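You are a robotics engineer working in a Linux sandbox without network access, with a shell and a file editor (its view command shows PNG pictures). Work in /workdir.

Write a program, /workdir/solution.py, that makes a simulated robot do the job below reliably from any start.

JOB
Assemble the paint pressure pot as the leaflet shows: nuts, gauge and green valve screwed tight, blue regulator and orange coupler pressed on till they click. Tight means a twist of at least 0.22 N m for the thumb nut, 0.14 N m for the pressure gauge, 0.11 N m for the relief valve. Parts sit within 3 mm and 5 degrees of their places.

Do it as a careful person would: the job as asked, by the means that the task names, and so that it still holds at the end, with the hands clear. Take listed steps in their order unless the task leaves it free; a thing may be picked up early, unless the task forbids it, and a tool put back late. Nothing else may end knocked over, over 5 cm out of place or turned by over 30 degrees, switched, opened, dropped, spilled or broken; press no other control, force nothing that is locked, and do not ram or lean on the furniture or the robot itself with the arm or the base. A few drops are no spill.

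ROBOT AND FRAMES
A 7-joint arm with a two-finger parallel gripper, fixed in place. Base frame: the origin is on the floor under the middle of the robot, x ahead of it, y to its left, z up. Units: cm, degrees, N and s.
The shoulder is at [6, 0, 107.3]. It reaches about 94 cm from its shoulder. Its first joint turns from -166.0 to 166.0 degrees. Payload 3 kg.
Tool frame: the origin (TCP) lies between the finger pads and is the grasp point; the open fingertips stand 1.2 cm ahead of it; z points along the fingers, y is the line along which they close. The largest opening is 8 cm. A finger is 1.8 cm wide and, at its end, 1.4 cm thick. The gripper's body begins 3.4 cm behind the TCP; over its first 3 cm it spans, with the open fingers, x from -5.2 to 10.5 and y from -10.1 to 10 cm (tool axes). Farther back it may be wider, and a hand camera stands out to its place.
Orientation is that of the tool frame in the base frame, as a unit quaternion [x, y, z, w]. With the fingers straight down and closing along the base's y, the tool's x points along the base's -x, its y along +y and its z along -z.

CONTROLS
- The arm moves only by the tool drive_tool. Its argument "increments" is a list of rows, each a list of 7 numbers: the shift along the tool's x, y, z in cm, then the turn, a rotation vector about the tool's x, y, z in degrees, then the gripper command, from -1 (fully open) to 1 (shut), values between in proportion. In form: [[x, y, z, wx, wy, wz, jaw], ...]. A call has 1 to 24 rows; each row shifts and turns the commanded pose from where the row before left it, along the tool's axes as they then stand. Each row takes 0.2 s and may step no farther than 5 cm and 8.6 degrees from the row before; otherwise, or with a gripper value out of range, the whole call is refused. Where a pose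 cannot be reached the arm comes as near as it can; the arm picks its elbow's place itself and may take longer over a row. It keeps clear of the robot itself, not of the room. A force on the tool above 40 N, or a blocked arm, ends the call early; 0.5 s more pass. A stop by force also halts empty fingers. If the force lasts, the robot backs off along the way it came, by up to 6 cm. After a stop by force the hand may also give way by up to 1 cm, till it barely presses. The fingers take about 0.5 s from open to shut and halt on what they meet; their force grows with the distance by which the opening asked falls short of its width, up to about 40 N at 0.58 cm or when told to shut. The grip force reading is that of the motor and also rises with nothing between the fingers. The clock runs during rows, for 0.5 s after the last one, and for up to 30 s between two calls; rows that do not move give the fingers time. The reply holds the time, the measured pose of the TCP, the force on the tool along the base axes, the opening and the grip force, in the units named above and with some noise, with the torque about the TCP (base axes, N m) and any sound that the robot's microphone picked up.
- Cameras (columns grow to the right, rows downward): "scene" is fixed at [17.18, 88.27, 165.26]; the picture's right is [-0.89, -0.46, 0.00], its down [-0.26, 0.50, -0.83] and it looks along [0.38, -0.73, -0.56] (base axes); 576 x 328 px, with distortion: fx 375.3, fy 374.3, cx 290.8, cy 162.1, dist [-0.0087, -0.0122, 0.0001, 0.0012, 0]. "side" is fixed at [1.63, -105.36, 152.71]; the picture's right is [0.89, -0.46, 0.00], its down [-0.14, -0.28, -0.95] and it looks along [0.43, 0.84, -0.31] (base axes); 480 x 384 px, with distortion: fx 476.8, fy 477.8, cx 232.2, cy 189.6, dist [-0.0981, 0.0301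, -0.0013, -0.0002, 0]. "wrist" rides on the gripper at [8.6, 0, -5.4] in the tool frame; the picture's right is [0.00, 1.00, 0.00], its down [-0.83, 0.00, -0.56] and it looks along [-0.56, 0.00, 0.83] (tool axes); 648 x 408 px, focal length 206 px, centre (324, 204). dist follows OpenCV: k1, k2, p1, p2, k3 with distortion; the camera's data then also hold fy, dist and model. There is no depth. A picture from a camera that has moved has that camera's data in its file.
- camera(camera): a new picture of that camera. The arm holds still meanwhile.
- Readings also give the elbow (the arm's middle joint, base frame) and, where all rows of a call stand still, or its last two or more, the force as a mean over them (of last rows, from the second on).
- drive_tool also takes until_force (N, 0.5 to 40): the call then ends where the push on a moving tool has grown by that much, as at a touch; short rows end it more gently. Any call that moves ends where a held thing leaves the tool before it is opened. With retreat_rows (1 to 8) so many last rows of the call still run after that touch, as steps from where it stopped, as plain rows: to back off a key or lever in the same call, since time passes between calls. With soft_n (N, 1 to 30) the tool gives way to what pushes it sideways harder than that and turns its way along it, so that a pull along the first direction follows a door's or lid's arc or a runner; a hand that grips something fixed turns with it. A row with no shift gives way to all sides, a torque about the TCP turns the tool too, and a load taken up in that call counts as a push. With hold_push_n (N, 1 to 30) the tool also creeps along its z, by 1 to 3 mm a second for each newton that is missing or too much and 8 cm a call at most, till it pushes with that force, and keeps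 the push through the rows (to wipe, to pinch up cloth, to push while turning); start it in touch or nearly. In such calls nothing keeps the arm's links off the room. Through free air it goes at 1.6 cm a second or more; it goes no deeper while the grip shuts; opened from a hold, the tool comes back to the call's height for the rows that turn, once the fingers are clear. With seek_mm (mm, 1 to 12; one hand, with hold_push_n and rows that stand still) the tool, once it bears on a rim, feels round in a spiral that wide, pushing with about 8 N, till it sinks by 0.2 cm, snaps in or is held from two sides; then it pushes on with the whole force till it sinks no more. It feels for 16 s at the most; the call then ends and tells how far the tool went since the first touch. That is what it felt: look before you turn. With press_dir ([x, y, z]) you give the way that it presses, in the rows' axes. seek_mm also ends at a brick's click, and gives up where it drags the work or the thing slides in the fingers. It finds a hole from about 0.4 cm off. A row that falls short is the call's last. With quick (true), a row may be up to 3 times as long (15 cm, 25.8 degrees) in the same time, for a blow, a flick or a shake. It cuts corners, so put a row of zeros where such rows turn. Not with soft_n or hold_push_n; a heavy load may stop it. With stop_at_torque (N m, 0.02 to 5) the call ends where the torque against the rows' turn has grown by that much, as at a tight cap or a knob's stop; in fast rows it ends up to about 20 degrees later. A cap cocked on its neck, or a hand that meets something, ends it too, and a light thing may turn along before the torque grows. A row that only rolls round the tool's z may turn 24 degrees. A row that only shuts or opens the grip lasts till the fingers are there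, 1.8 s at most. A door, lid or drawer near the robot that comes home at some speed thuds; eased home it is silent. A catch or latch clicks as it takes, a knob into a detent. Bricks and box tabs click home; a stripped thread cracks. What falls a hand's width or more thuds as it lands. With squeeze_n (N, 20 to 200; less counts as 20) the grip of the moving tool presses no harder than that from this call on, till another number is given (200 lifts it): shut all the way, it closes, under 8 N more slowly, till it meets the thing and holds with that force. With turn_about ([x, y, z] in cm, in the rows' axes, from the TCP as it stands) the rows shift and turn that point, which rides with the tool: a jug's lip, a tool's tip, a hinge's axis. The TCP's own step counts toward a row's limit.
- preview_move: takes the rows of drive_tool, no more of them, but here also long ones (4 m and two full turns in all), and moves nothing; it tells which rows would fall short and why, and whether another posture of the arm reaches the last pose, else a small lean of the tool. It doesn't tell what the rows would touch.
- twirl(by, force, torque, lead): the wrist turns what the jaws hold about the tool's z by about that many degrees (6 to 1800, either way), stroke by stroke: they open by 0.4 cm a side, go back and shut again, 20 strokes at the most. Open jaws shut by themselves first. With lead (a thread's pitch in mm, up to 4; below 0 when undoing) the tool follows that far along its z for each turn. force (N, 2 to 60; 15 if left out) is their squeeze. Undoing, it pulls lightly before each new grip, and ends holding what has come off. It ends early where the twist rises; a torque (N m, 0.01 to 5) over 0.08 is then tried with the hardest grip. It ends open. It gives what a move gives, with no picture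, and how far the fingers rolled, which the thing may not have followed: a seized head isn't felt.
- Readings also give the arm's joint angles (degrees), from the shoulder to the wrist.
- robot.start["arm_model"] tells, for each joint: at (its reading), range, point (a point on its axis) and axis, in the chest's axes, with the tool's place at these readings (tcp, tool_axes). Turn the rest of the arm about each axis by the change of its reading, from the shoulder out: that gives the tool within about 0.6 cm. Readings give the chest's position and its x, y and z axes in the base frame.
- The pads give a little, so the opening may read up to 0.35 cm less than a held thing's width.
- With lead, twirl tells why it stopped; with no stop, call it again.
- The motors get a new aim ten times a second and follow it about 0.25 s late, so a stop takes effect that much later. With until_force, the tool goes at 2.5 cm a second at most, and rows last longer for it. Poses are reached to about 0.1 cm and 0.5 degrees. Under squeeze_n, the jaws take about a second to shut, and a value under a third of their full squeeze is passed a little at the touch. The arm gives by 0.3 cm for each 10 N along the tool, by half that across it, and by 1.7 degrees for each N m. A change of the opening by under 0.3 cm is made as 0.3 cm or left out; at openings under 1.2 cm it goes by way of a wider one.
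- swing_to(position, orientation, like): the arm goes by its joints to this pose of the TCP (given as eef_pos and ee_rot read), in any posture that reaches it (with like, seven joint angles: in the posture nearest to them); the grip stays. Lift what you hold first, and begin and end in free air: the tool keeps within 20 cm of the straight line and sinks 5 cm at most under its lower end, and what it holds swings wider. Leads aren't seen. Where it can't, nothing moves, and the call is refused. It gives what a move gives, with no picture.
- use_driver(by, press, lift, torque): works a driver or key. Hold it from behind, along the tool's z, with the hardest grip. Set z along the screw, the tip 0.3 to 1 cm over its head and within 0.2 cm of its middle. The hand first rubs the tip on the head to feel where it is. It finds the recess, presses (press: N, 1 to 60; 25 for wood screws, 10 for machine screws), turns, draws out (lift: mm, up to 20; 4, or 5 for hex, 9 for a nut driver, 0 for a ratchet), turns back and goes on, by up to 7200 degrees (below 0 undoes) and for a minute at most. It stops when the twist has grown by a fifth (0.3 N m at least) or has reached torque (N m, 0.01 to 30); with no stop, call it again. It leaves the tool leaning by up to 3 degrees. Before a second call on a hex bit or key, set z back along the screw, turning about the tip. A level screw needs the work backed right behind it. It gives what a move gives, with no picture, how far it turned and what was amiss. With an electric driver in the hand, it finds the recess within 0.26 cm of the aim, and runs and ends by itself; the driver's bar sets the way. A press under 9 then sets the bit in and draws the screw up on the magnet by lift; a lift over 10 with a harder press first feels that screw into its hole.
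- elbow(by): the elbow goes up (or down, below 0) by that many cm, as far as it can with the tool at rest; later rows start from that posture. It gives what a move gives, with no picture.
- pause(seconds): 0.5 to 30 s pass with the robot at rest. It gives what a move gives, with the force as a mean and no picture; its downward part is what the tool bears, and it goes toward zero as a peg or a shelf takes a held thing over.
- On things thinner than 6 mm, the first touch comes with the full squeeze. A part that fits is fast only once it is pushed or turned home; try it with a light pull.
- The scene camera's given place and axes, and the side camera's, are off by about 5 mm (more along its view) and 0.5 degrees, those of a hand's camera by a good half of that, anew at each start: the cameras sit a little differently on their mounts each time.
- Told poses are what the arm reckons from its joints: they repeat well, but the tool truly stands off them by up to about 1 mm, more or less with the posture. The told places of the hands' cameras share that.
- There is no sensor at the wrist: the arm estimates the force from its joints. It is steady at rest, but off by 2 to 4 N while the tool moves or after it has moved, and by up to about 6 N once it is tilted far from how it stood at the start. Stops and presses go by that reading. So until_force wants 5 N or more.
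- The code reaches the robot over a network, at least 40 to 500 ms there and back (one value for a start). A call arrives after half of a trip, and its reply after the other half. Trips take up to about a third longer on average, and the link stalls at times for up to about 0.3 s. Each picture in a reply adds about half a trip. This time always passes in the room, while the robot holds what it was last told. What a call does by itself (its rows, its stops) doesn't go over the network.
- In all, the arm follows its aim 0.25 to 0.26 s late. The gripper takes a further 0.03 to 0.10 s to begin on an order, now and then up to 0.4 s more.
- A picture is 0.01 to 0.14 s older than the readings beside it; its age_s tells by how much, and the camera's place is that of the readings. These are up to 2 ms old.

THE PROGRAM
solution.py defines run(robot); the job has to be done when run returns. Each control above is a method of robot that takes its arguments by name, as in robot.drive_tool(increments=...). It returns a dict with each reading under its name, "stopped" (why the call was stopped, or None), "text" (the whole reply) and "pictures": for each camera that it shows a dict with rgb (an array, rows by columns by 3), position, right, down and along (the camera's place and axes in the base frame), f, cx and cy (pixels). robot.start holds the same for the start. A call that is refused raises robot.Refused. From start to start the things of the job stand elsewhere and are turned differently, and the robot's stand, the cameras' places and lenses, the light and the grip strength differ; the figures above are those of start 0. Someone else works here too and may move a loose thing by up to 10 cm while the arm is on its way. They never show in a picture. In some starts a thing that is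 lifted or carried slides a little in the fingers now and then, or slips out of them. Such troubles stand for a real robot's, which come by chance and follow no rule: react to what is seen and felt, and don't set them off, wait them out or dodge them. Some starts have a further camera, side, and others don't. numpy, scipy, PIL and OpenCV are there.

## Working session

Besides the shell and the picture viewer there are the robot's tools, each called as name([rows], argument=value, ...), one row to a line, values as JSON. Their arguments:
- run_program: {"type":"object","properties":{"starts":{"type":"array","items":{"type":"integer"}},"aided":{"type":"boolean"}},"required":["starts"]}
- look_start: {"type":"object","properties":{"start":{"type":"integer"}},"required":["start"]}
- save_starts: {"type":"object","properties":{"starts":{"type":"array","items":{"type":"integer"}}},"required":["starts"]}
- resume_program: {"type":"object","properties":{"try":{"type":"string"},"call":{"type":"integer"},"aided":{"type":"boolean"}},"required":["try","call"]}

Start 0 reads:
t: 0.0
eef_pos: [37.47, -12.11, 135.5]
ee_rot: [0.0, 1.0, 0.0, 0.0]
contact_force: [0.0, 0.0, 0.0]
moment: [0.0, 0.0, 0.0]
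finger_gap: 7.99
grip_force: 0.0
joint angles: [-9.9, -32.9, -6.6, 107.7, -3.7, 105.1, -16.5]
elbow: [-4.28, 0.81, 138.3]
chest position: [0.01, 0.02, 107.31]
chest axes: [[1.0, -0.0002, 0.0], [0.0002, 1.0, 0.0], [0.0, 0.0, 1.0]]
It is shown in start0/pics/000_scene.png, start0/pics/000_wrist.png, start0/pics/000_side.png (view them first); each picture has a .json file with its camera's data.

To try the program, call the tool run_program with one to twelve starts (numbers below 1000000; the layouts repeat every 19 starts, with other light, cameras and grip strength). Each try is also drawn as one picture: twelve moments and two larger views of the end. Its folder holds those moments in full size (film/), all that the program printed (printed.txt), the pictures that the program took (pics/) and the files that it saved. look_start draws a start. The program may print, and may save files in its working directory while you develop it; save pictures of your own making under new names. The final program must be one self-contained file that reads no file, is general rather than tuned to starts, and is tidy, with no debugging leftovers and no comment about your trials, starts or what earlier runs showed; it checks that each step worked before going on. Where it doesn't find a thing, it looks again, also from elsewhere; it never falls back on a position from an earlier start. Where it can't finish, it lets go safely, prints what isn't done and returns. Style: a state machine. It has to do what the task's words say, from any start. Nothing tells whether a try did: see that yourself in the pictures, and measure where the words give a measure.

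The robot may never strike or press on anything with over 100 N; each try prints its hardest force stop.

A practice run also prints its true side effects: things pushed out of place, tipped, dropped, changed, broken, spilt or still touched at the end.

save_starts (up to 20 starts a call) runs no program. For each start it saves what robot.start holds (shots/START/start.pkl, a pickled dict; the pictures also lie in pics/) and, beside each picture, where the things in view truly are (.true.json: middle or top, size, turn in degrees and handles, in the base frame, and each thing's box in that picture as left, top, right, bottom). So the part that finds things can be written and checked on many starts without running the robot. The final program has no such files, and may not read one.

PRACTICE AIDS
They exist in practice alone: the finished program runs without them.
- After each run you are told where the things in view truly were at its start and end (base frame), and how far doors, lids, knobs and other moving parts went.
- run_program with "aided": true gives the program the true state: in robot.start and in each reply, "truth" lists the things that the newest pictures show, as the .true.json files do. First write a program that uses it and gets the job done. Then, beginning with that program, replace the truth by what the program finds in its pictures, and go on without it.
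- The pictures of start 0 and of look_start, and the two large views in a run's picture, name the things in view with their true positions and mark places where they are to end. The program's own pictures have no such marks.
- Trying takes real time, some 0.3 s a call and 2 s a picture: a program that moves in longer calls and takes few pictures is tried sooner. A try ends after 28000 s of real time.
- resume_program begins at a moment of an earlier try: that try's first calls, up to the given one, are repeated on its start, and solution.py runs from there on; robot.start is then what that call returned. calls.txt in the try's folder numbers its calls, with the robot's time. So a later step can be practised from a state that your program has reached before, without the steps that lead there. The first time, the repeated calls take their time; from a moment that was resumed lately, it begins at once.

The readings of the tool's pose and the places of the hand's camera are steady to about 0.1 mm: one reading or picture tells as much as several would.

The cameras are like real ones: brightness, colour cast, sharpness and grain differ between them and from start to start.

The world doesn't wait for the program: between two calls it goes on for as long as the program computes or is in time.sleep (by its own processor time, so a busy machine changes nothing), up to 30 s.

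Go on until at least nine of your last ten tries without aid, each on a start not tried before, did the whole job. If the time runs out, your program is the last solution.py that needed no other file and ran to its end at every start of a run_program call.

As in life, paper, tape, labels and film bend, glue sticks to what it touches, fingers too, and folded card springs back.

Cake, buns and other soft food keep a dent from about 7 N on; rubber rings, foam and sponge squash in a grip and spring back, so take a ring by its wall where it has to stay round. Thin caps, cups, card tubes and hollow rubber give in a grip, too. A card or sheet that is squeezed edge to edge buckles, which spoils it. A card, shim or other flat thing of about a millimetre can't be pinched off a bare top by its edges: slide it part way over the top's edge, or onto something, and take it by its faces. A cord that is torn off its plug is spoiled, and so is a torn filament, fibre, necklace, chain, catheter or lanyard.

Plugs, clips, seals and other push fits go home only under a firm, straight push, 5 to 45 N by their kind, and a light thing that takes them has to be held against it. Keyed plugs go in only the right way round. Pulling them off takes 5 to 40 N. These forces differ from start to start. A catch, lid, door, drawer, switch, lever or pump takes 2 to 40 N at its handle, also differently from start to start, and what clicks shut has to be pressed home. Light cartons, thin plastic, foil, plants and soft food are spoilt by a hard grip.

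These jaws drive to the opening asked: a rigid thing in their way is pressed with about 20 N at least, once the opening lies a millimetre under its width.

```bash
cd /workdir; ls -laR . | head -50; cat start0/pics/*.json; nproc; free -g; python3 --version
```

```text
.:
total 16
drwxr-xr-x  4 agent agent 4096 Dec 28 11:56 .
drwxr-xr-x 22 root  root  4096 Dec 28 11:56 ..
drwxr-xr-x  2 agent agent 4096 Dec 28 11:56 pics
drwxr-xr-x  3 agent agent 4096 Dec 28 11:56 start0

./pics:
total 8
drwxr-xr-x 2 agent agent 4096 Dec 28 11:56 .
drwxr-xr-x 4 agent agent 4096 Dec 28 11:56 ..

./start0:
total 12
drwxr-xr-x 3 agent agent 4096 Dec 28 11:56 .
drwxr-xr-x 4 agent agent 4096 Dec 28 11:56 ..
drwxr-xr-x 2 agent agent 4096 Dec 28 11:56 pics

./start0/pics:
total 1008
drwxr-xr-x 2 agent agent   4096 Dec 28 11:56 .
drwxr-xr-x 3 agent agent   4096 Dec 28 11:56 ..
-rw-r--r-- 1 agent agent    274 Jan  1  1970 000_scene.json
-rw-r--r-- 1 agent agent 360312 Jan  1  1970 000_scene.png
-rw-r--r-- 1 agent agent    276 Jan  1  1970 000_side.json
-rw-r--r-- 1 agent agent 264249 Jan  1  1970 000_side.png
-rw-r--r-- 1 agent agent    193 Jan  1  1970 000_wrist.json
-rw-r--r-- 1 agent agent 381287 Jan  1  1970 000_wrist.png
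{"position": [17.18, 88.27, 165.26], "right": [-0.886, -0.4637, 0.0], "down": [-0.2605, 0.4977, -0.8273], "along": [0.3836, -0.733, -0.5617], "f": 375.3, "cx": 290.8, "cy": 162.1, "fy": 374.3, "dist": [-0.0087, -0.0122, 0.0001, 0.0012, 0], "model": "radial", "age_s": 0.098}{"position": [1.63, -105.36, 152.71], "right": [0.889, -0.4579, 0.0], "down": [-0.1441, -0.2799, -0.9492], "along": [0.4346, 0.8438, -0.3148], "f": 476.8, "cx": 232.2, "cy": 189.6, "fy": 477.8, "dist": [-0.0981, 0.0301, -0.0013, -0.0002, 0], "model": "radial", "age_s": 0.086}{"position": [28.9, -12.21, 140.89], "right": [0.0001, 1.0, 0.0014], "down": [0.8266, -0.0008, 0.5627], "along": [0.5627, 0.0011, -0.8266], "f": 206.2, "cx": 324.0, "cy": 204.0, "age_s": 0.082}2
               total        used        free      shared  buff/cache   available
Mem:               3           0           3           0           0           3
Swap:              0           0           0
Python 3.13.15
```

View /workdir/start0/pics/000_scene.png

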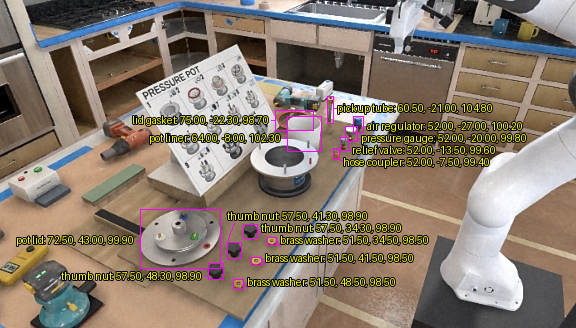

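View /workdir/start0/pics/000_wrist.png

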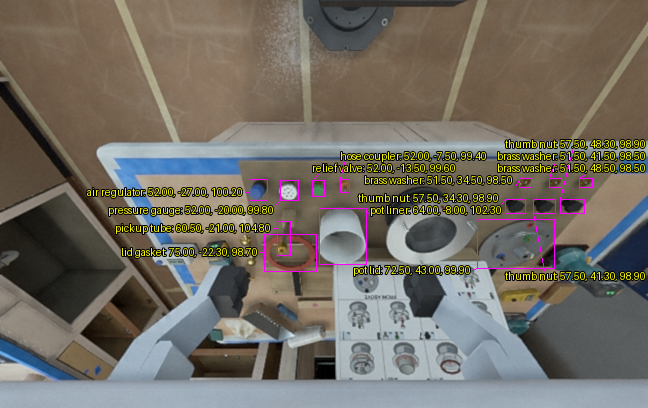

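View /workdir/start0/pics/000_side.png

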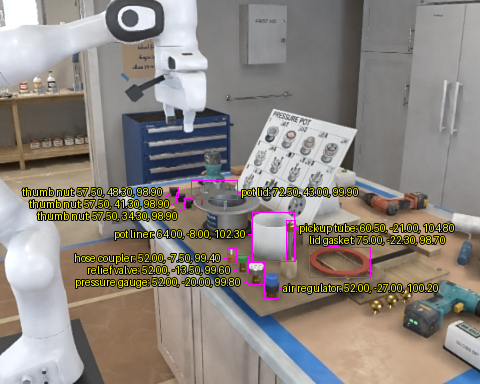

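save_starts(starts=[0,1,2,3,4,5,6,7,8,9,10,11,12,13,14,15,16,17,18])

```text
shots/0: start.pkl, pics/000_scene.true.json, pics/000_wrist.true.json, pics/000_side.true.json
shots/1: start.pkl, pics/000_scene.true.json, pics/000_wrist.true.json, pics/000_side.true.json
shots/2: start.pkl, pics/000_scene.true.json, pics/000_wrist.true.json, pics/000_side.true.json
shots/3: start.pkl, pics/000_scene.true.json, pics/000_wrist.true.json, pics/000_side.true.json
shots/4: start.pkl, pics/000_scene.true.json, pics/000_wrist.true.json, pics/000_side.true.json
shots/5: start.pkl, pics/000_scene.true.json, pics/000_wrist.true.json, pics/000_side.true.json
shots/6: start.pkl, pics/000_scene.true.json, pics/000_wrist.true.json, pics/000_side.true.json
shots/7: start.pkl, pics/000_scene.true.json, pics/000_wrist.true.json, pics/000_side.true.json
shots/8: start.pkl, pics/000_scene.true.json, pics/000_wrist.true.json, pics/000_side.true.json
shots/9: start.pkl, pics/000_scene.true.json, pics/000_wrist.true.json, pics/000_side.true.json
shots/10: start.pkl, pics/000_scene.true.json, pics/000_wrist.true.json, pics/000_side.true.json
shots/11: start.pkl, pics/000_scene.true.json, pics/000_wrist.true.json, pics/000_side.true.json
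shots/12: start.pkl, pics/000_scene.true.json, pics/000_wrist.true.json, pics/000_side.true.json
shots/13: start.pkl, pics/000_scene.true.json, pics/000_wrist.true.json, pics/000_side.true.json
shots/14: start.pkl, pics/000_scene.true.json, pics/000_wrist.true.json, pics/000_side.true.json
shots/15: start.pkl, pics/000_scene.true.json, pics/000_wrist.true.json, pics/000_side.true.json
shots/16: start.pkl, pics/000_scene.true.json, pics/000_wrist.true.json, pics/000_side.true.json
shots/17: start.pkl, pics/000_scene.true.json, pics/000_wrist.true.json, pics/000_side.true.json
shots/18: start.pkl, pics/000_scene.true.json, pics/000_wrist.true.json, pics/000_side.true.json
```

look_start(start=1)

```text
t: 0.0
eef_pos: [46.4, 12.27, 134.73]
ee_rot: [-0.001, 1.0, 0.0, -0.001]
contact_force: [0.0, 0.0, 0.0]
moment: [0.0, 0.0, 0.0]
finger_gap: 8.0
grip_force: 0.1
joint angles: [11.5, -19.3, 4.1, 98.0, 1.4, 101.3, 15.5]
elbow: [3.31, -0.0, 139.82]
chest position: [-0.02, -0.01, 107.3]
chest axes: [[1.0, 0.0, 0.0], [0.0, 1.0, 0.0], [0.0, 0.0, 1.0]]
pictures: runs/002_start1/pics/000_scene.png, runs/002_start1/pics/000_wrist.png, runs/002_start1/pics/000_side.png
```

```bash
cd /workdir; ls shots/0 shots/0/pics; cat shots/0/pics/000_wrist.true.json; echo; cat shots/0/pics/000_scene.true.json; python3 -c "
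import pickle
s=pickle.load(open('shots/0/start.pkl','rb'))
for k,v in s.items():
    if k!='pictures': print(k,':',v)
for k,v in s['pictures'].items(): print(k,{a:(b if a!='rgb' else b.shape) for a,b in v.items()})
"; pip list 2>/dev/null
```

```text
shots/0:
pics
start.pkl

shots/0/pics:
000_scene.json
000_scene.png
000_scene.true.json
000_side.json
000_side.png
000_side.true.json
000_wrist.json
000_wrist.png
000_wrist.true.json
{"time_s": 0.0, "things": [{"name": "lid gasket", "centre": [75.0, -22.3, 98.7], "size": [15.1, 15.1, 0.6], "yaw": -90.0, "tilt": 0, "foot_top_z": [98.4, 99.0], "box": [264, 234, 316, 271]}, {"name": "pot liner", "centre": [64.0, -8.0, 102.3], "size": [10.9, 10.9, 9.4], "yaw": -90.0, "tilt": 0, "foot_top_z": [97.6, 107.0], "box": [319, 208, 366, 264]}, {"name": "pot lid", "centre": [72.5, 43.0, 99.9], "size": [19.2, 19.2, 4.6], "yaw": -90.0, "tilt": 0, "foot_top_z": [97.6, 102.2], "box": [477, 219, 554, 268]}, {"name": "brass washer", "centre": [51.5, 48.5, 98.5], "size": [2.2, 2.2, 0.4], "yaw": -90.0, "tilt": 0, "foot_top_z": [98.3, 98.7], "box": [579, 178, 592, 187]}, {"name": "brass washer", "centre": [51.5, 41.5, 98.5], "size": [2.2, 2.2, 0.4], "yaw": -90.0, "tilt": 0, "foot_top_z": [98.3, 98.7], "box": [549, 178, 561, 187]}, {"name": "brass washer", "centre": [51.5, 34.5, 98.5], "size": [2.2, 2.2, 0.4], "yaw": -90.0, "tilt": 0, "foot_top_z": [98.3, 98.7], "box": [519, 178, 531, 187]}, {"name": "pickup tube", "centre": [60.5, -21.0, 104.8], "size": [2.3, 2.0, 14.4], "yaw": -90.0, "tilt": 0, "foot_top_z": [97.6, 112.0], "box": [277, 221, 290, 255]}, {"name": "thumb nut", "centre": [57.5, 48.3, 98.9], "size": [3.1, 3.2, 2.7], "yaw": -90.0, "tilt": 0, "foot_top_z": [97.6, 100.3], "box": [560, 199, 584, 213]}, {"name": "thumb nut", "centre": [57.5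, 41.3, 98.9], "size": [3.1, 3.2, 2.7], "yaw": -90.0, "tilt": 0, "foot_top_z": [97.6, 100.3], "box": [533, 199, 555, 213]}, {"name": "thumb nut", "centre": [57.5, 34.3, 98.9], "size": [3.1, 3.2, 2.7], "yaw": -90.0, "tilt": 0, "foot_top_z": [97.6, 100.3], "box": [505, 199, 525, 213]}, {"name": "pressure gauge", "centre": [52.0, -20.0, 99.8], "size": [4.0, 4.0, 4.4], "yaw": -90.0, "tilt": 0, "foot_top_z": [97.6, 102.0], "box": [280, 180, 298, 200]}, {"name": "relief valve", "centre": [52.0, -13.5, 99.6], "size": [2.6, 2.6, 4.0], "yaw": -90.0, "tilt": 0, "foot_top_z": [97.6, 101.6], "box": [312, 180, 324, 196]}, {"name": "air regulator", "centre": [52.0, -27.0, 100.2], "size": [3.2, 3.2, 5.3], "yaw": -90.0, "tilt": 0, "foot_top_z": [97.6, 102.9], "box": [249, 179, 267, 200]}, {"name": "hose coupler", "centre": [52.0, -7.5, 99.4], "size": [2.0, 2.0, 3.6], "yaw": -90.0, "tilt": 0, "foot_top_z": [97.6, 101.2], "box": [340, 179, 349, 192]}]}
{"time_s": 0.0, "things": [{"name": "lid gasket", "centre": [75.0, -22.3, 98.7], "size": [15.1, 15.1, 0.6], "yaw": -90.0, "tilt": 0, "foot_top_z": [98.4, 99.0], "box": [275, 110, 313, 130]}, {"name": "pot liner", "centre": [64.0, -8.0, 102.3], "size": [10.9, 10.9, 9.4], "yaw": -90.0, "tilt": 0, "foot_top_z": [97.6, 107.0], "box": [287, 116, 321, 151]}, {"name": "pot lid", "centre": [72.5, 43.0, 99.9], "size": [19.2, 19.2, 4.6], "yaw": -90.0, "tilt": 0, "foot_top_z": [97.6, 102.2], "box": [140, 209, 220, 268]}, {"name": "brass washer", "centre": [51.5, 48.5, 98.5], "size": [2.2, 2.2, 0.4], "yaw": -90.0, "tilt": 0, "foot_top_z": [98.3, 98.7], "box": [233, 279, 243, 288]}, {"name": "brass washer", "centre": [51.5, 41.5, 98.5], "size": [2.2, 2.2, 0.4], "yaw": -90.0, "tilt": 0, "foot_top_z": [98.3, 98.7], "box": [251, 257, 261, 265]}, {"name": "brass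 washer", "centre": [51.5, 34.5, 98.5], "size": [2.2, 2.2, 0.4], "yaw": -90.0, "tilt": 0, "foot_top_z": [98.3, 98.7], "box": [267, 237, 276, 245]}, {"name": "pickup tube", "centre": [60.5, -21.0, 104.8], "size": [2.3, 2.0, 14.4], "yaw": -90.0, "tilt": 0, "foot_top_z": [97.6, 112.0], "box": [327, 96, 333, 123]}, {"name": "thumb nut", "centre": [57.5, 48.3, 98.9], "size": [3.1, 3.2, 2.7], "yaw": -90.0, "tilt": 0, "foot_top_z": [97.6, 100.3], "box": [208, 263, 223, 279]}, {"name": "thumb nut", "centre": [57.5, 41.3, 98.9], "size": [3.1, 3.2, 2.7], "yaw": -90.0, "tilt": 0, "foot_top_z": [97.6, 100.3], "box": [227, 242, 241, 258]}, {"name": "thumb nut", "centre": [57.5, 34.3, 98.9], "size": [3.1, 3.2, 2.7], "yaw": -90.0, "tilt": 0, "foot_top_z": [97.6, 100.3], "box": [243, 224, 257, 238]}, {"name": "pressure gauge", "centre": [52.0, -20.0, 99.8], "size": [4.0, 4.0, 4.4], "yaw": -90.0, "tilt": 0, "foot_top_z": [97.6, 102.0], "box": [345, 126, 357, 141]}, {"name": "relief valve", "centre": [52.0, -13.5, 99.6], "size": [2.6, 2.6, 4.0], "yaw": -90.0, "tilt": 0, "foot_top_z": [97.6, 101.6], "box": [340, 137, 348, 150]}, {"name": "air regulator", "centre": [52.0, -27.0, 100.2], "size": [3.2, 3.2, 5.3], "yaw": -90.0, "tilt": 0, "foot_top_z": [97.6, 102.9], "box": [353, 116, 363, 132]}, {"name": "hose coupler", "centre": [52.0, -7.5, 99.4], "size": [2.0, 2.0, 3.6], "yaw": -90.0, "tilt": 0, "foot_top_z": [97.6, 101.2], "box": [333, 148, 339, 159]}]}stopped : None
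text : t: 0.0
eef_pos: [37.47, -12.11, 135.5]
ee_rot: [0.0, 1.0, 0.0, 0.0]
contact_force: [0.0, 0.0, 0.0]
moment: [0.0, 0.0, 0.0]
finger_gap: 7.99
grip_force: 0.0
joint angles: [-9.9, -32.9, -6.6, 107.7, -3.7, 105.1, -16.5]
elbow: [-4.28, 0.81, 138.3]
chest position: [0.01, 0.02, 107.31]
chest axes: [[1.0, -0.0002, 0.0], [0.0002, 1.0, 0.0], [0.0, 0.0, 1.0]]
t : 0.0
eef_pos : [37.47, -12.11, 135.5]
ee_rot : [0.0, 1.0, 0.0, 0.0]
contact_force : [0.0, 0.0, 0.0]
moment : [0.0, 0.0, 0.0]
finger_gap : 7.99
grip_force : 0.0
joint angles : [-9.9, -32.9, -6.6, 107.7, -3.7, 105.1, -16.5]
elbow : [-4.28, 0.81, 138.3]
chest position : [0.01, 0.02, 107.31]
chest axes : [[1.0, -0.0002, 0.0], [0.0002, 1.0, 0.0], [0.0, 0.0, 1.0]]
arm_model : {'at': [-9.94, -32.95, -6.64, 107.69, -3.74, 105.09, -16.51], 'range': [[-164.0, 164.0], [-99.0, 99.0], [-164.0, 164.0], [6.0, 174.0], [-164.0, 164.0], [-33.0, 179.0], [-209.0, 119.0]], 'point': [[6.0, 0.0, 0.0], [6.0, 0.0, 0.0], [-10.93, 2.97, 26.52], [-4.32, 0.84, 30.97], [29.04, -9.59, 48.9], [29.04, -9.59, 48.9], [37.47, -12.09, 38.19]], 'axis': [[0.0, 0.0, 1.0], [0.1727, 0.985, 0.0], [-0.5357, 0.0939, 0.8392], [0.2671, 0.9616, 0.0629], [0.926, -0.2741, 0.2597], [0.2839, 0.9589, -0.0001], [-0.0007, 0.0001, -1.0]], 'slides': [False, False, False, False, False, False, False], 'tcp': [37.46, -12.09, 28.19], 'tool_axes': [[-1.0, -0.0002, 0.0007], [-0.0002, 1.0, 0.0001], [-0.0007, 0.0001, -1.0]]}
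scene {'position': array([ 17.18,  88.27, 165.26]), 'right': array([-0.886 , -0.4637,  0.    ]), 'down': array([-0.2605,  0.4977, -0.8273]), 'along': array([ 0.3836, -0.733 , -0.5617]), 'f': 375.3, 'cx': 290.8, 'cy': 162.1, 'fy': 374.3, 'dist': array([-0.0087, -0.0122,  0.0001,  0.0012,  0.    ]), 'model': 'radial', 'age_s': 0.098, 'rgb': (328, 576, 3)}
wrist {'position': array([ 28.9 , -12.21, 140.89]), 'right': array([1.0e-04, 1.0e+00, 1.4e-03]), 'down': array([ 8.266e-01, -8.000e-04,  5.627e-01]), 'along': array([ 0.5627,  0.0011, -0.8266]), 'f': 206.2, 'cx': 324.0, 'cy': 204.0, 'age_s': 0.082, 'rgb': (408, 648, 3)}
side {'position': array([   1.63, -105.36,  152.71]), 'right': array([ 0.889 , -0.4579,  0.    ]), 'down': array([-0.1441, -0.2799, -0.9492]), 'along': array([ 0.4346,  0.8438, -0.3148]), 'f': 476.8, 'cx': 232.2, 'cy': 189.6, 'fy': 477.8, 'dist': array([-0.0981,  0.0301, -0.0013, -0.0002,  0.    ]), 'model': 'radial', 'age_s': 0.086, 'rgb': (384, 480, 3)}
```

View /workdir/runs/002_start1/pics/000_scene.png

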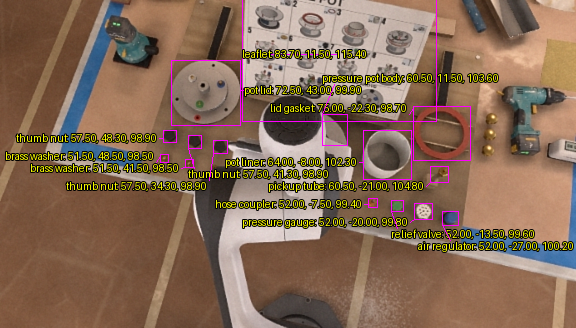

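```bash
cd /workdir; python3 -c "
import json,glob,pickle
for s in range(19):
    T={}
    for f in glob.glob(f'shots/{s}/pics/*.true.json'):
        for t in json.load(open(f))['things']:
            T[(t['name'],tuple(t['centre']))]=t
    st=pickle.load(open(f'shots/{s}/start.pkl','rb'))
    print('==',s,st['eef_pos'],st['ee_rot'],st['chest position'],list(st['pictures']),[ (st['pictures'][c]['position'].tolist(),st['pictures'][c]['rgb'].shape,st['pictures'][c]['f']) for c in st['pictures']])
    for k in sorted(T): 
        t=T[k]; print('   ',t['name'],t['centre'],t['size'],t['yaw'],{a:b for a,b in t.items() if a not in ('name','centre','size','yaw','box','tilt','foot_top_z')} or '')
" | head -150
```

```text
== 0 [37.47, -12.11, 135.5] [0.0, 1.0, 0.0, 0.0] [0.01, 0.02, 107.31] ['scene', 'wrist', 'side'] [([17.18, 88.27, 165.26], (328, 576, 3), 375.3), ([28.9, -12.21, 140.89], (408, 648, 3), 206.2), ([1.63, -105.36, 152.71], (384, 480, 3), 476.8)]
    air regulator [52.0, -27.0, 100.2] [3.2, 3.2, 5.3] -90.0 
    brass washer [51.5, 34.5, 98.5] [2.2, 2.2, 0.4] -90.0 
    brass washer [51.5, 41.5, 98.5] [2.2, 2.2, 0.4] -90.0 
    brass washer [51.5, 48.5, 98.5] [2.2, 2.2, 0.4] -90.0 
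    hose coupler [52.0, -7.5, 99.4] [2.0, 2.0, 3.6] -90.0 
    lid gasket [75.0, -22.3, 98.7] [15.1, 15.1, 0.6] -90.0 
    pickup tube [60.5, -21.0, 104.8] [2.3, 2.0, 14.4] -90.0 
    pot lid [72.5, 43.0, 99.9] [19.2, 19.2, 4.6] -90.0 
    pot liner [64.0, -8.0, 102.3] [10.9, 10.9, 9.4] -90.0 
    pressure gauge [52.0, -20.0, 99.8] [4.0, 4.0, 4.4] -90.0 
    relief valve [52.0, -13.5, 99.6] [2.6, 2.6, 4.0] -90.0 
    thumb nut [57.5, 34.3, 98.9] [3.1, 3.2, 2.7] -90.0 
    thumb nut [57.5, 41.3, 98.9] [3.1, 3.2, 2.7] -90.0 
    thumb nut [57.5, 48.3, 98.9] [3.1, 3.2, 2.7] -90.0 
== 1 [46.4, 12.27, 134.73] [-0.001, 1.0, 0.0, -0.001] [-0.02, -0.01, 107.3] ['scene', 'wrist', 'side'] [([28.0, 8.4, 211.79], (328, 576, 3), 445.1), ([37.73, 12.21, 140.17], (408, 648, 3), 206.2), ([-37.48, 103.15, 145.31], (384, 480, 3), 476.8)]
    air regulator [52.0, -27.0, 100.2] [3.2, 3.2, 5.3] -90.0 
    brass washer [51.5, 34.5, 98.5] [2.2, 2.2, 0.4] -90.0 
    brass washer [51.5, 41.5, 98.5] [2.2, 2.2, 0.4] -90.0 
    brass washer [51.5, 48.5, 98.5] [2.2, 2.2, 0.4] -90.0 
    hose coupler [52.0, -7.5, 99.4] [2.0, 2.0, 3.6] -90.0 
    leaflet [83.7, 11.5, 115.4] [42.0, 19.3, 26.5] -90.0 
    lid gasket [75.0, -22.3, 98.7] [15.1, 15.1, 0.6] -90.0 
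    pickup tube [60.5, -21.0, 104.8] [2.3, 2.0, 14.4] -90.0 
    pot lid [72.5, 43.0, 99.9] [19.2, 19.2, 4.6] -90.0 
    pot liner [64.0, -8.0, 102.3] [10.9, 10.9, 9.4] -90.0 
    pressure gauge [52.0, -20.0, 99.8] [4.0, 4.0, 4.4] -90.0 
    pressure pot body [60.5, 11.5, 103.6] [19.2, 19.2, 12.0] -90.0 
    relief valve [52.0, -13.5, 99.6] [2.6, 2.6, 4.0] -90.0 
    thumb nut [57.5, 34.3, 98.9] [3.1, 3.2, 2.7] -90.0 
    thumb nut [57.5, 41.3, 98.9] [3.1, 3.2, 2.7] -90.0 
    thumb nut [57.5, 48.3, 98.9] [3.1, 3.2, 2.7] -90.0 
== 2 [52.99, -9.57, 130.69] [-0.001, 1.0, 0.0, -0.001] [-0.01, -0.0, 107.3] ['scene', 'wrist', 'side'] [([-2.16, 74.41, 216.69], (328, 576, 3), 445.1), ([44.33, -9.48, 136.08], (408, 648, 3), 206.2), ([-29.65, 105.19, 146.01], (384, 480, 3), 476.8)]
    air regulator [52.0, -32.0, 100.2] [3.2, 3.2, 5.3] -90.0 
    brass washer [51.5, 29.5, 98.5] [2.2, 2.2, 0.4] -90.0 
    brass washer [51.5, 36.5, 98.5] [2.2, 2.2, 0.4] -90.0 
    brass washer [51.5, 43.5, 98.5] [2.2, 2.2, 0.4] -90.0 
    hose coupler [52.0, -12.5, 99.4] [2.0, 2.0, 3.6] -90.0 
    leaflet [83.7, 6.5, 115.4] [42.0, 19.3, 26.5] -90.0 
    lid gasket [75.0, -27.3, 98.7] [15.1, 15.1, 0.6] -90.0 
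    pickup tube [60.5, -26.0, 104.8] [2.3, 2.0, 14.4] -90.0 
    pot lid [72.5, 38.0, 99.9] [19.2, 19.2, 4.6] -90.0 
    pot liner [64.0, -13.0, 102.3] [10.9, 10.9, 9.4] -90.0 
    pressure gauge [52.0, -25.0, 99.8] [4.0, 4.0, 4.4] -90.0 
    pressure pot body [60.5, 6.5, 103.6] [19.2, 19.2, 12.0] -90.0 
    relief valve [52.0, -18.5, 99.6] [2.6, 2.6, 4.0] -90.0 
    thumb nut [57.5, 29.3, 98.9] [3.1, 3.2, 2.7] -90.0 
    thumb nut [57.5, 36.3, 98.9] [3.1, 3.2, 2.7] -90.0 
    thumb nut [57.5, 43.3, 98.9] [3.1, 3.2, 2.7] -90.0 
== 3 [1.53, 48.51, 135.29] [0.0, 1.0, 0.0, 0.001] [-0.01, 0.0, 107.31] ['scene', 'wrist', 'side'] [([15.19, 30.16, 212.5], (328, 576, 3), 445.1), ([-7.11, 48.4, 140.67], (408, 648, 3), 206.2), ([-55.54, 93.84, 146.93], (384, 480, 3), 448.3)]
    air regulator [52.3, 21.2, 100.2] [3.2, 3.2, 5.3] -45.0 
    brass washer [-1.4, 74.2, 98.5] [2.2, 2.2, 0.4] -45.0 
    brass washer [3.5, 69.3, 98.5] [2.2, 2.2, 0.4] -45.0 
    brass washer [8.5, 64.3, 98.5] [2.2, 2.2, 0.4] -45.0 
    hose coupler [38.5, 35.0, 99.4] [2.0, 2.0, 3.6] -45.0 
    lid gasket [65.3, 40.8, 98.7] [15.1, 15.1, 0.6] -45.0 
    pickup tube [54.1, 31.5, 104.8] [2.3, 2.0, 14.4] -45.0 
    pot lid [17.3, 85.2, 99.9] [19.2, 19.2, 4.6] -45.0 
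    pot liner [47.4, 43.1, 102.3] [10.9, 10.9, 9.4] -45.0 
    pressure gauge [47.4, 26.2, 99.8] [4.0, 4.0, 4.4] -45.0 
    relief valve [42.8, 30.8, 99.6] [2.6, 2.6, 4.0] -45.0 
    thumb nut [2.9, 78.4, 98.9] [3.1, 3.2, 2.7] -45.0 
    thumb nut [7.9, 73.4, 98.9] [3.1, 3.2, 2.7] -45.0 
    thumb nut [12.8, 68.5, 98.9] [3.1, 3.2, 2.7] -45.0 
== 4 [23.63, 32.77, 133.23] [0.0, 1.0, 0.0, 0.002] [0.0, 0.01, 107.31] ['scene', 'wrist', 'side'] [([-66.23, 73.6, 207.27], (328, 576, 3), 445.1), ([15.05, 32.72, 138.62], (408, 648, 3), 206.2), ([-69.5, 39.84, 133.74], (384, 480, 3), 435.7)]
    air regulator [52.3, 14.1, 100.2] [3.2, 3.2, 5.3] -45.0 
    brass washer [-1.4, 67.2, 98.5] [2.2, 2.2, 0.4] -45.0 
    brass washer [3.5, 62.2, 98.5] [2.2, 2.2, 0.4] -45.0 
    brass washer [8.5, 57.3, 98.5] [2.2, 2.2, 0.4] -45.0 
    hose coupler [38.5, 27.9, 99.4] [2.0, 2.0, 3.6] -45.0 
    leaflet [47.5, 63.8, 115.4] [42.0, 19.3, 26.5] -45.0 
    lid gasket [65.3, 33.7, 98.7] [15.1, 15.1, 0.6] -45.0 
    pickup tube [54.1, 24.4, 104.8] [2.3, 2.0, 14.4] -45.0 
    pot lid [17.3, 78.1, 99.9] [19.2, 19.2, 4.6] -45.0 
    pot liner [47.4, 36.1, 102.3] [10.9, 10.9, 9.4] -45.0 
    pressure gauge [47.4, 19.1, 99.8] [4.0, 4.0, 4.4] -45.0 
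    pressure pot body [31.1, 47.4, 103.6] [19.2, 19.2, 12.0] -45.0 
    relief valve [42.8, 23.7, 99.6] [2.6, 2.6, 4.0] -45.0 
    thumb nut [2.9, 71.3, 98.9] [3.1, 3.2, 2.7] -45.0 
    thumb nut [7.9, 66.4, 98.9] [3.1, 3.2, 2.7] -45.0 
    thumb nut [12.8, 61.4, 98.9] [3.1, 3.2, 2.7] -45.0 
== 5 [29.46, 41.32, 134.98] [0.0, 1.0, 0.0, 0.0] [-0.0, -0.0, 107.29] ['scene', 'wrist', 'side'] [([11.08, 20.98, 213.02], (328, 576, 3), 445.1), ([20.74, 41.39, 140.38], (408, 648, 3), 206.2), ([-58.63, 78.35, 138.97], (384, 480, 3), 465.4)]
    air regulator [52.3, 7.1, 100.2] [3.2, 3.2, 5.3] -45.0 
    brass washer [-1.4, 60.1, 98.5] [2.2, 2.2, 0.4] -45.0 
    brass washer [3.5, 55.2, 98.5] [2.2, 2.2, 0.4] -45.0 
    brass washer [8.5, 50.2, 98.5] [2.2, 2.2, 0.4] -45.0 
    hose coupler [38.5, 20.9, 99.4] [2.0, 2.0, 3.6] -45.0 
    leaflet [47.5, 56.7, 115.4] [42.0, 19.3, 26.5] -45.0 
    lid gasket [65.3, 26.7, 98.7] [15.1, 15.1, 0.6] -45.0 
    pickup tube [54.1, 17.3, 104.8] [2.3, 2.0, 14.4] -45.0 
    pot lid [17.3, 71.1, 99.9] [19.2, 19.2, 4.6] -45.0 
    pot liner [47.4, 29.0, 102.3] [10.9, 10.9, 9.4] -45.0 
    pressure gauge [47.4, 12.0, 99.8] [4.0, 4.0, 4.4] -45.0 
    pressure pot body [31.1, 40.3, 103.6] [19.2, 19.2, 12.0] -45.0 
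    relief valve [42.8, 16.6, 99.6] [2.6, 2.6, 4.0] -45.0 
    thumb nut [2.9, 64.2, 98.9] [3.1, 3.2, 2.7] -45.0 
    thumb nut [7.9, 59.3, 98.9] [3.1, 3.2, 2.7] -45.0 
    thumb nut [12.8, 54.3, 98.9] [3.1, 3.2, 2.7] -45.0 
== 6 [12.54, 53.64, 128.46] [0.0, 1.0, 0.0, 0.0] [-0.0, -0.02, 107.29] ['scene', 'wrist', 'side'] [([20.5, 29.74, 212.51], (328, 576, 3), 445.1), ([3.84, 53.57, 133.81], (408, 648, 3), 206.2), ([-45.78, 90.09, 144.76], (384, 480, 3), 476.8)]
    air regulator [62.9, 17.7, 100.2] [3.2, 3.2, 5.3] -45.0 
    brass washer [9.2, 70.7, 98.5] [2.2, 2.2, 0.4] -45.0 
    brass washer [14.1, 65.8, 98.5] [2.2, 2.2, 0.4] -45.0 
    brass washer [19.1, 60.8, 98.5] [2.2, 2.2, 0.4] -45.0 
    hose coupler [49.1, 31.5, 99.4] [2.0, 2.0, 3.6] -45.0 
    lid gasket [75.9, 37.3, 98.7] [15.1, 15.1, 0.6] -45.0 
    pickup tube [64.7, 27.9, 104.8] [2.3, 2.0, 14.4] -45.0 
    pot lid [27.9, 81.7, 99.9] [19.2, 19.2, 4.6] -45.0 
    pot liner [58.0, 39.6, 102.3] [10.9, 10.9, 9.4] -45.0 
    pressure gauge [58.0, 22.6, 99.8] [4.0, 4.0, 4.4] -45.0 
    pressure pot body [41.7, 50.9, 103.6] [19.2, 19.2, 12.0] -45.0 
    relief valve [53.4, 27.2, 99.6] [2.6, 2.6, 4.0] -45.0 
    thumb nut [13.5, 74.8, 98.9] [3.1, 3.2, 2.7] -45.0 
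    thumb nut [18.5, 69.9, 98.9] [3.1, 3.2, 2.7] -45.0 
    thumb nut [23.4, 64.9, 98.9] [3.1, 3.2, 2.7] -45.0 
== 7 [34.64, 30.79, 134.93] [0.0, 1.0, 0.0, 0.0] [0.01, 0.0, 107.29] ['scene', 'wrist', 'side'] [([24.82, -1.66, 209.96], (328, 576, 3), 445.1), ([26.04, 30.7, 140.32], (408, 648, 3), 206.2), ([10.07, 93.01, 148.25], (384, 480, 3), 459.5)]
    air regulator [52.0, -27.0, 100.2] [3.2, 3.2, 5.3] -90.0 
    brass washer [51.5, 34.5, 98.5] [2.2, 2.2, 0.4] -90.0 
    brass washer [51.5, 41.5, 98.5] [2.2, 2.2, 0.4] -90.0 
    brass washer [51.5, 48.5, 98.5] [2.2, 2.2, 0.4] -90.0 
    hose coupler [52.0, -7.5, 99.4] [2.0, 2.0, 3.6] -90.0 
    lid gasket [75.0, -22.3, 98.7] [15.1, 15.1, 0.6] -90.0 
    pickup tube [60.5, -21.0, 104.8] [2.3, 2.0, 14.4] -90.0 
    pot lid [72.5, 43.0, 99.9] [19.2, 19.2, 4.6] -90.0 
    pot liner [64.0, -8.0, 102.3] [10.9, 10.9, 9.4] -90.0 
    pressure gauge [52.0, -20.0, 99.8] [4.0, 4.0, 4.4] -90.0 
    relief valve [52.0, -13.5, 99.6] [2.6, 2.6, 4.0] -90.0 
    thumb nut [57.5, 34.3, 98.9] [3.1, 3.2, 2.7] -90.0 
    thumb nut [57.5, 41.3, 98.9] [3.1, 3.2, 2.7] -90.0 
    thumb nut [57.5, 48.3, 98.9] [3.1, 3.2, 2.7] -90.0 
== 8 [48.4, 3.21, 132.6] [0.0, 1.0, -0.001, 0.001] [-0.01, 0.01, 107.32] ['scene', 'wrist', 'side'] [([-4.54, 37.41, 207.56], (328, 576, 3), 294.3), ([39.65, 3.22, 137.99], (408, 648, 3), 206.2), ([-86.84, 57.47, 168.4], (384, 480, 3), 476.8)]
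    air regulator [59.4, 7.1, 100.2] [3.2, 3.2, 5.3] -45.0 
    brass washer [5.7, 60.1, 98.5] [2.2, 2.2, 0.4] -45.0 
    brass washer [10.6, 55.2, 98.5] [2.2, 2.2, 0.4] -45.0 
    brass washer [15.6, 50.2, 98.5] [2.2, 2.2, 0.4] -45.0 
    hose coupler [45.6, 20.9, 99.4] [2.0, 2.0, 3.6] -45.0 
    lid gasket [72.3, 26.7, 98.7] [15.1, 15.1, 0.6] -45.0 
    pickup tube [61.2, 17.3, 104.8] [2.3, 2.0, 14.4] -45.0 
    pot lid [24.4, 71.1, 99.9] [19.2, 19.2, 4.6] -45.0 
    pot liner [54.4, 29.0, 102.3] [10.9, 10.9, 9.4] -45.0 
    pressure gauge [54.4, 12.0, 99.8] [4.0, 4.0, 4.4] -45.0 
    relief valve [49.9, 16.6, 99.6] [2.6, 2.6, 4.0] -45.0 
    thumb nut [10.0, 64.2, 98.9] [3.1, 3.2, 2.7] -45.0 
    thumb nut [15.0, 59.3, 98.9] [3.1, 3.2, 2.7] -45.0 
    thumb nut [19.9, 54.3, 98.9] [3.1, 3.2, 2.7] -45.0 
== 9 [27.24, 30.08, 134.87] [0.0, 1.0, 0.0, 0.0] [0.01, -0.01, 107.31] ['scene', 'wrist', 'side'] [([1.68, 2.36, 208.37], (328, 576, 3), 445.1), ([18.56, 30.13, 140.27], (408, 648, 3), 206.2), ([-89.59, 72.37, 164.3], (384, 480, 3), 476.8)]
    air regulator [52.3, 0.0, 100.2] [3.2, 3.2, 5.3] -45.0 
    brass washer [-1.4, 53.0, 98.5] [2.2, 2.2, 0.4] -45.0 
    brass washer [3.5, 48.1, 98.5] [2.2, 2.2, 0.4] -45.0 
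    brass washer [8.5, 43.1, 98.5] [2.2, 2.2, 0.4] -45.0 
    hose coupler [38.5, 13.8, 99.4] [2.0, 2.0, 3.6] -45.0 Exception ignored on flushing sys.stdout:
BrokenPipeError: [Errno 32] Broken pipe
```

```bash
cd /workdir; mkdir -p v; python3 -c "
from PIL import Image
for cam in ['scene','wrist','side']:
    ims=[Image.open(f'shots/{s}/pics/000_{cam}.png') for s in range(19)]
    W,H=480,300
    for part in range(2):
        M=Image.new('RGB',(W*4,H*3))
        for i,im in enumerate(ims[part*12:part*12+12]):
            im=im.copy(); im.thumbnail((W,H)); M.paste(im,((i%4)*W,(i//4)*H))
        M.save(f'v/m_{cam}{part}.png')
"
```

```text
(no output)
```

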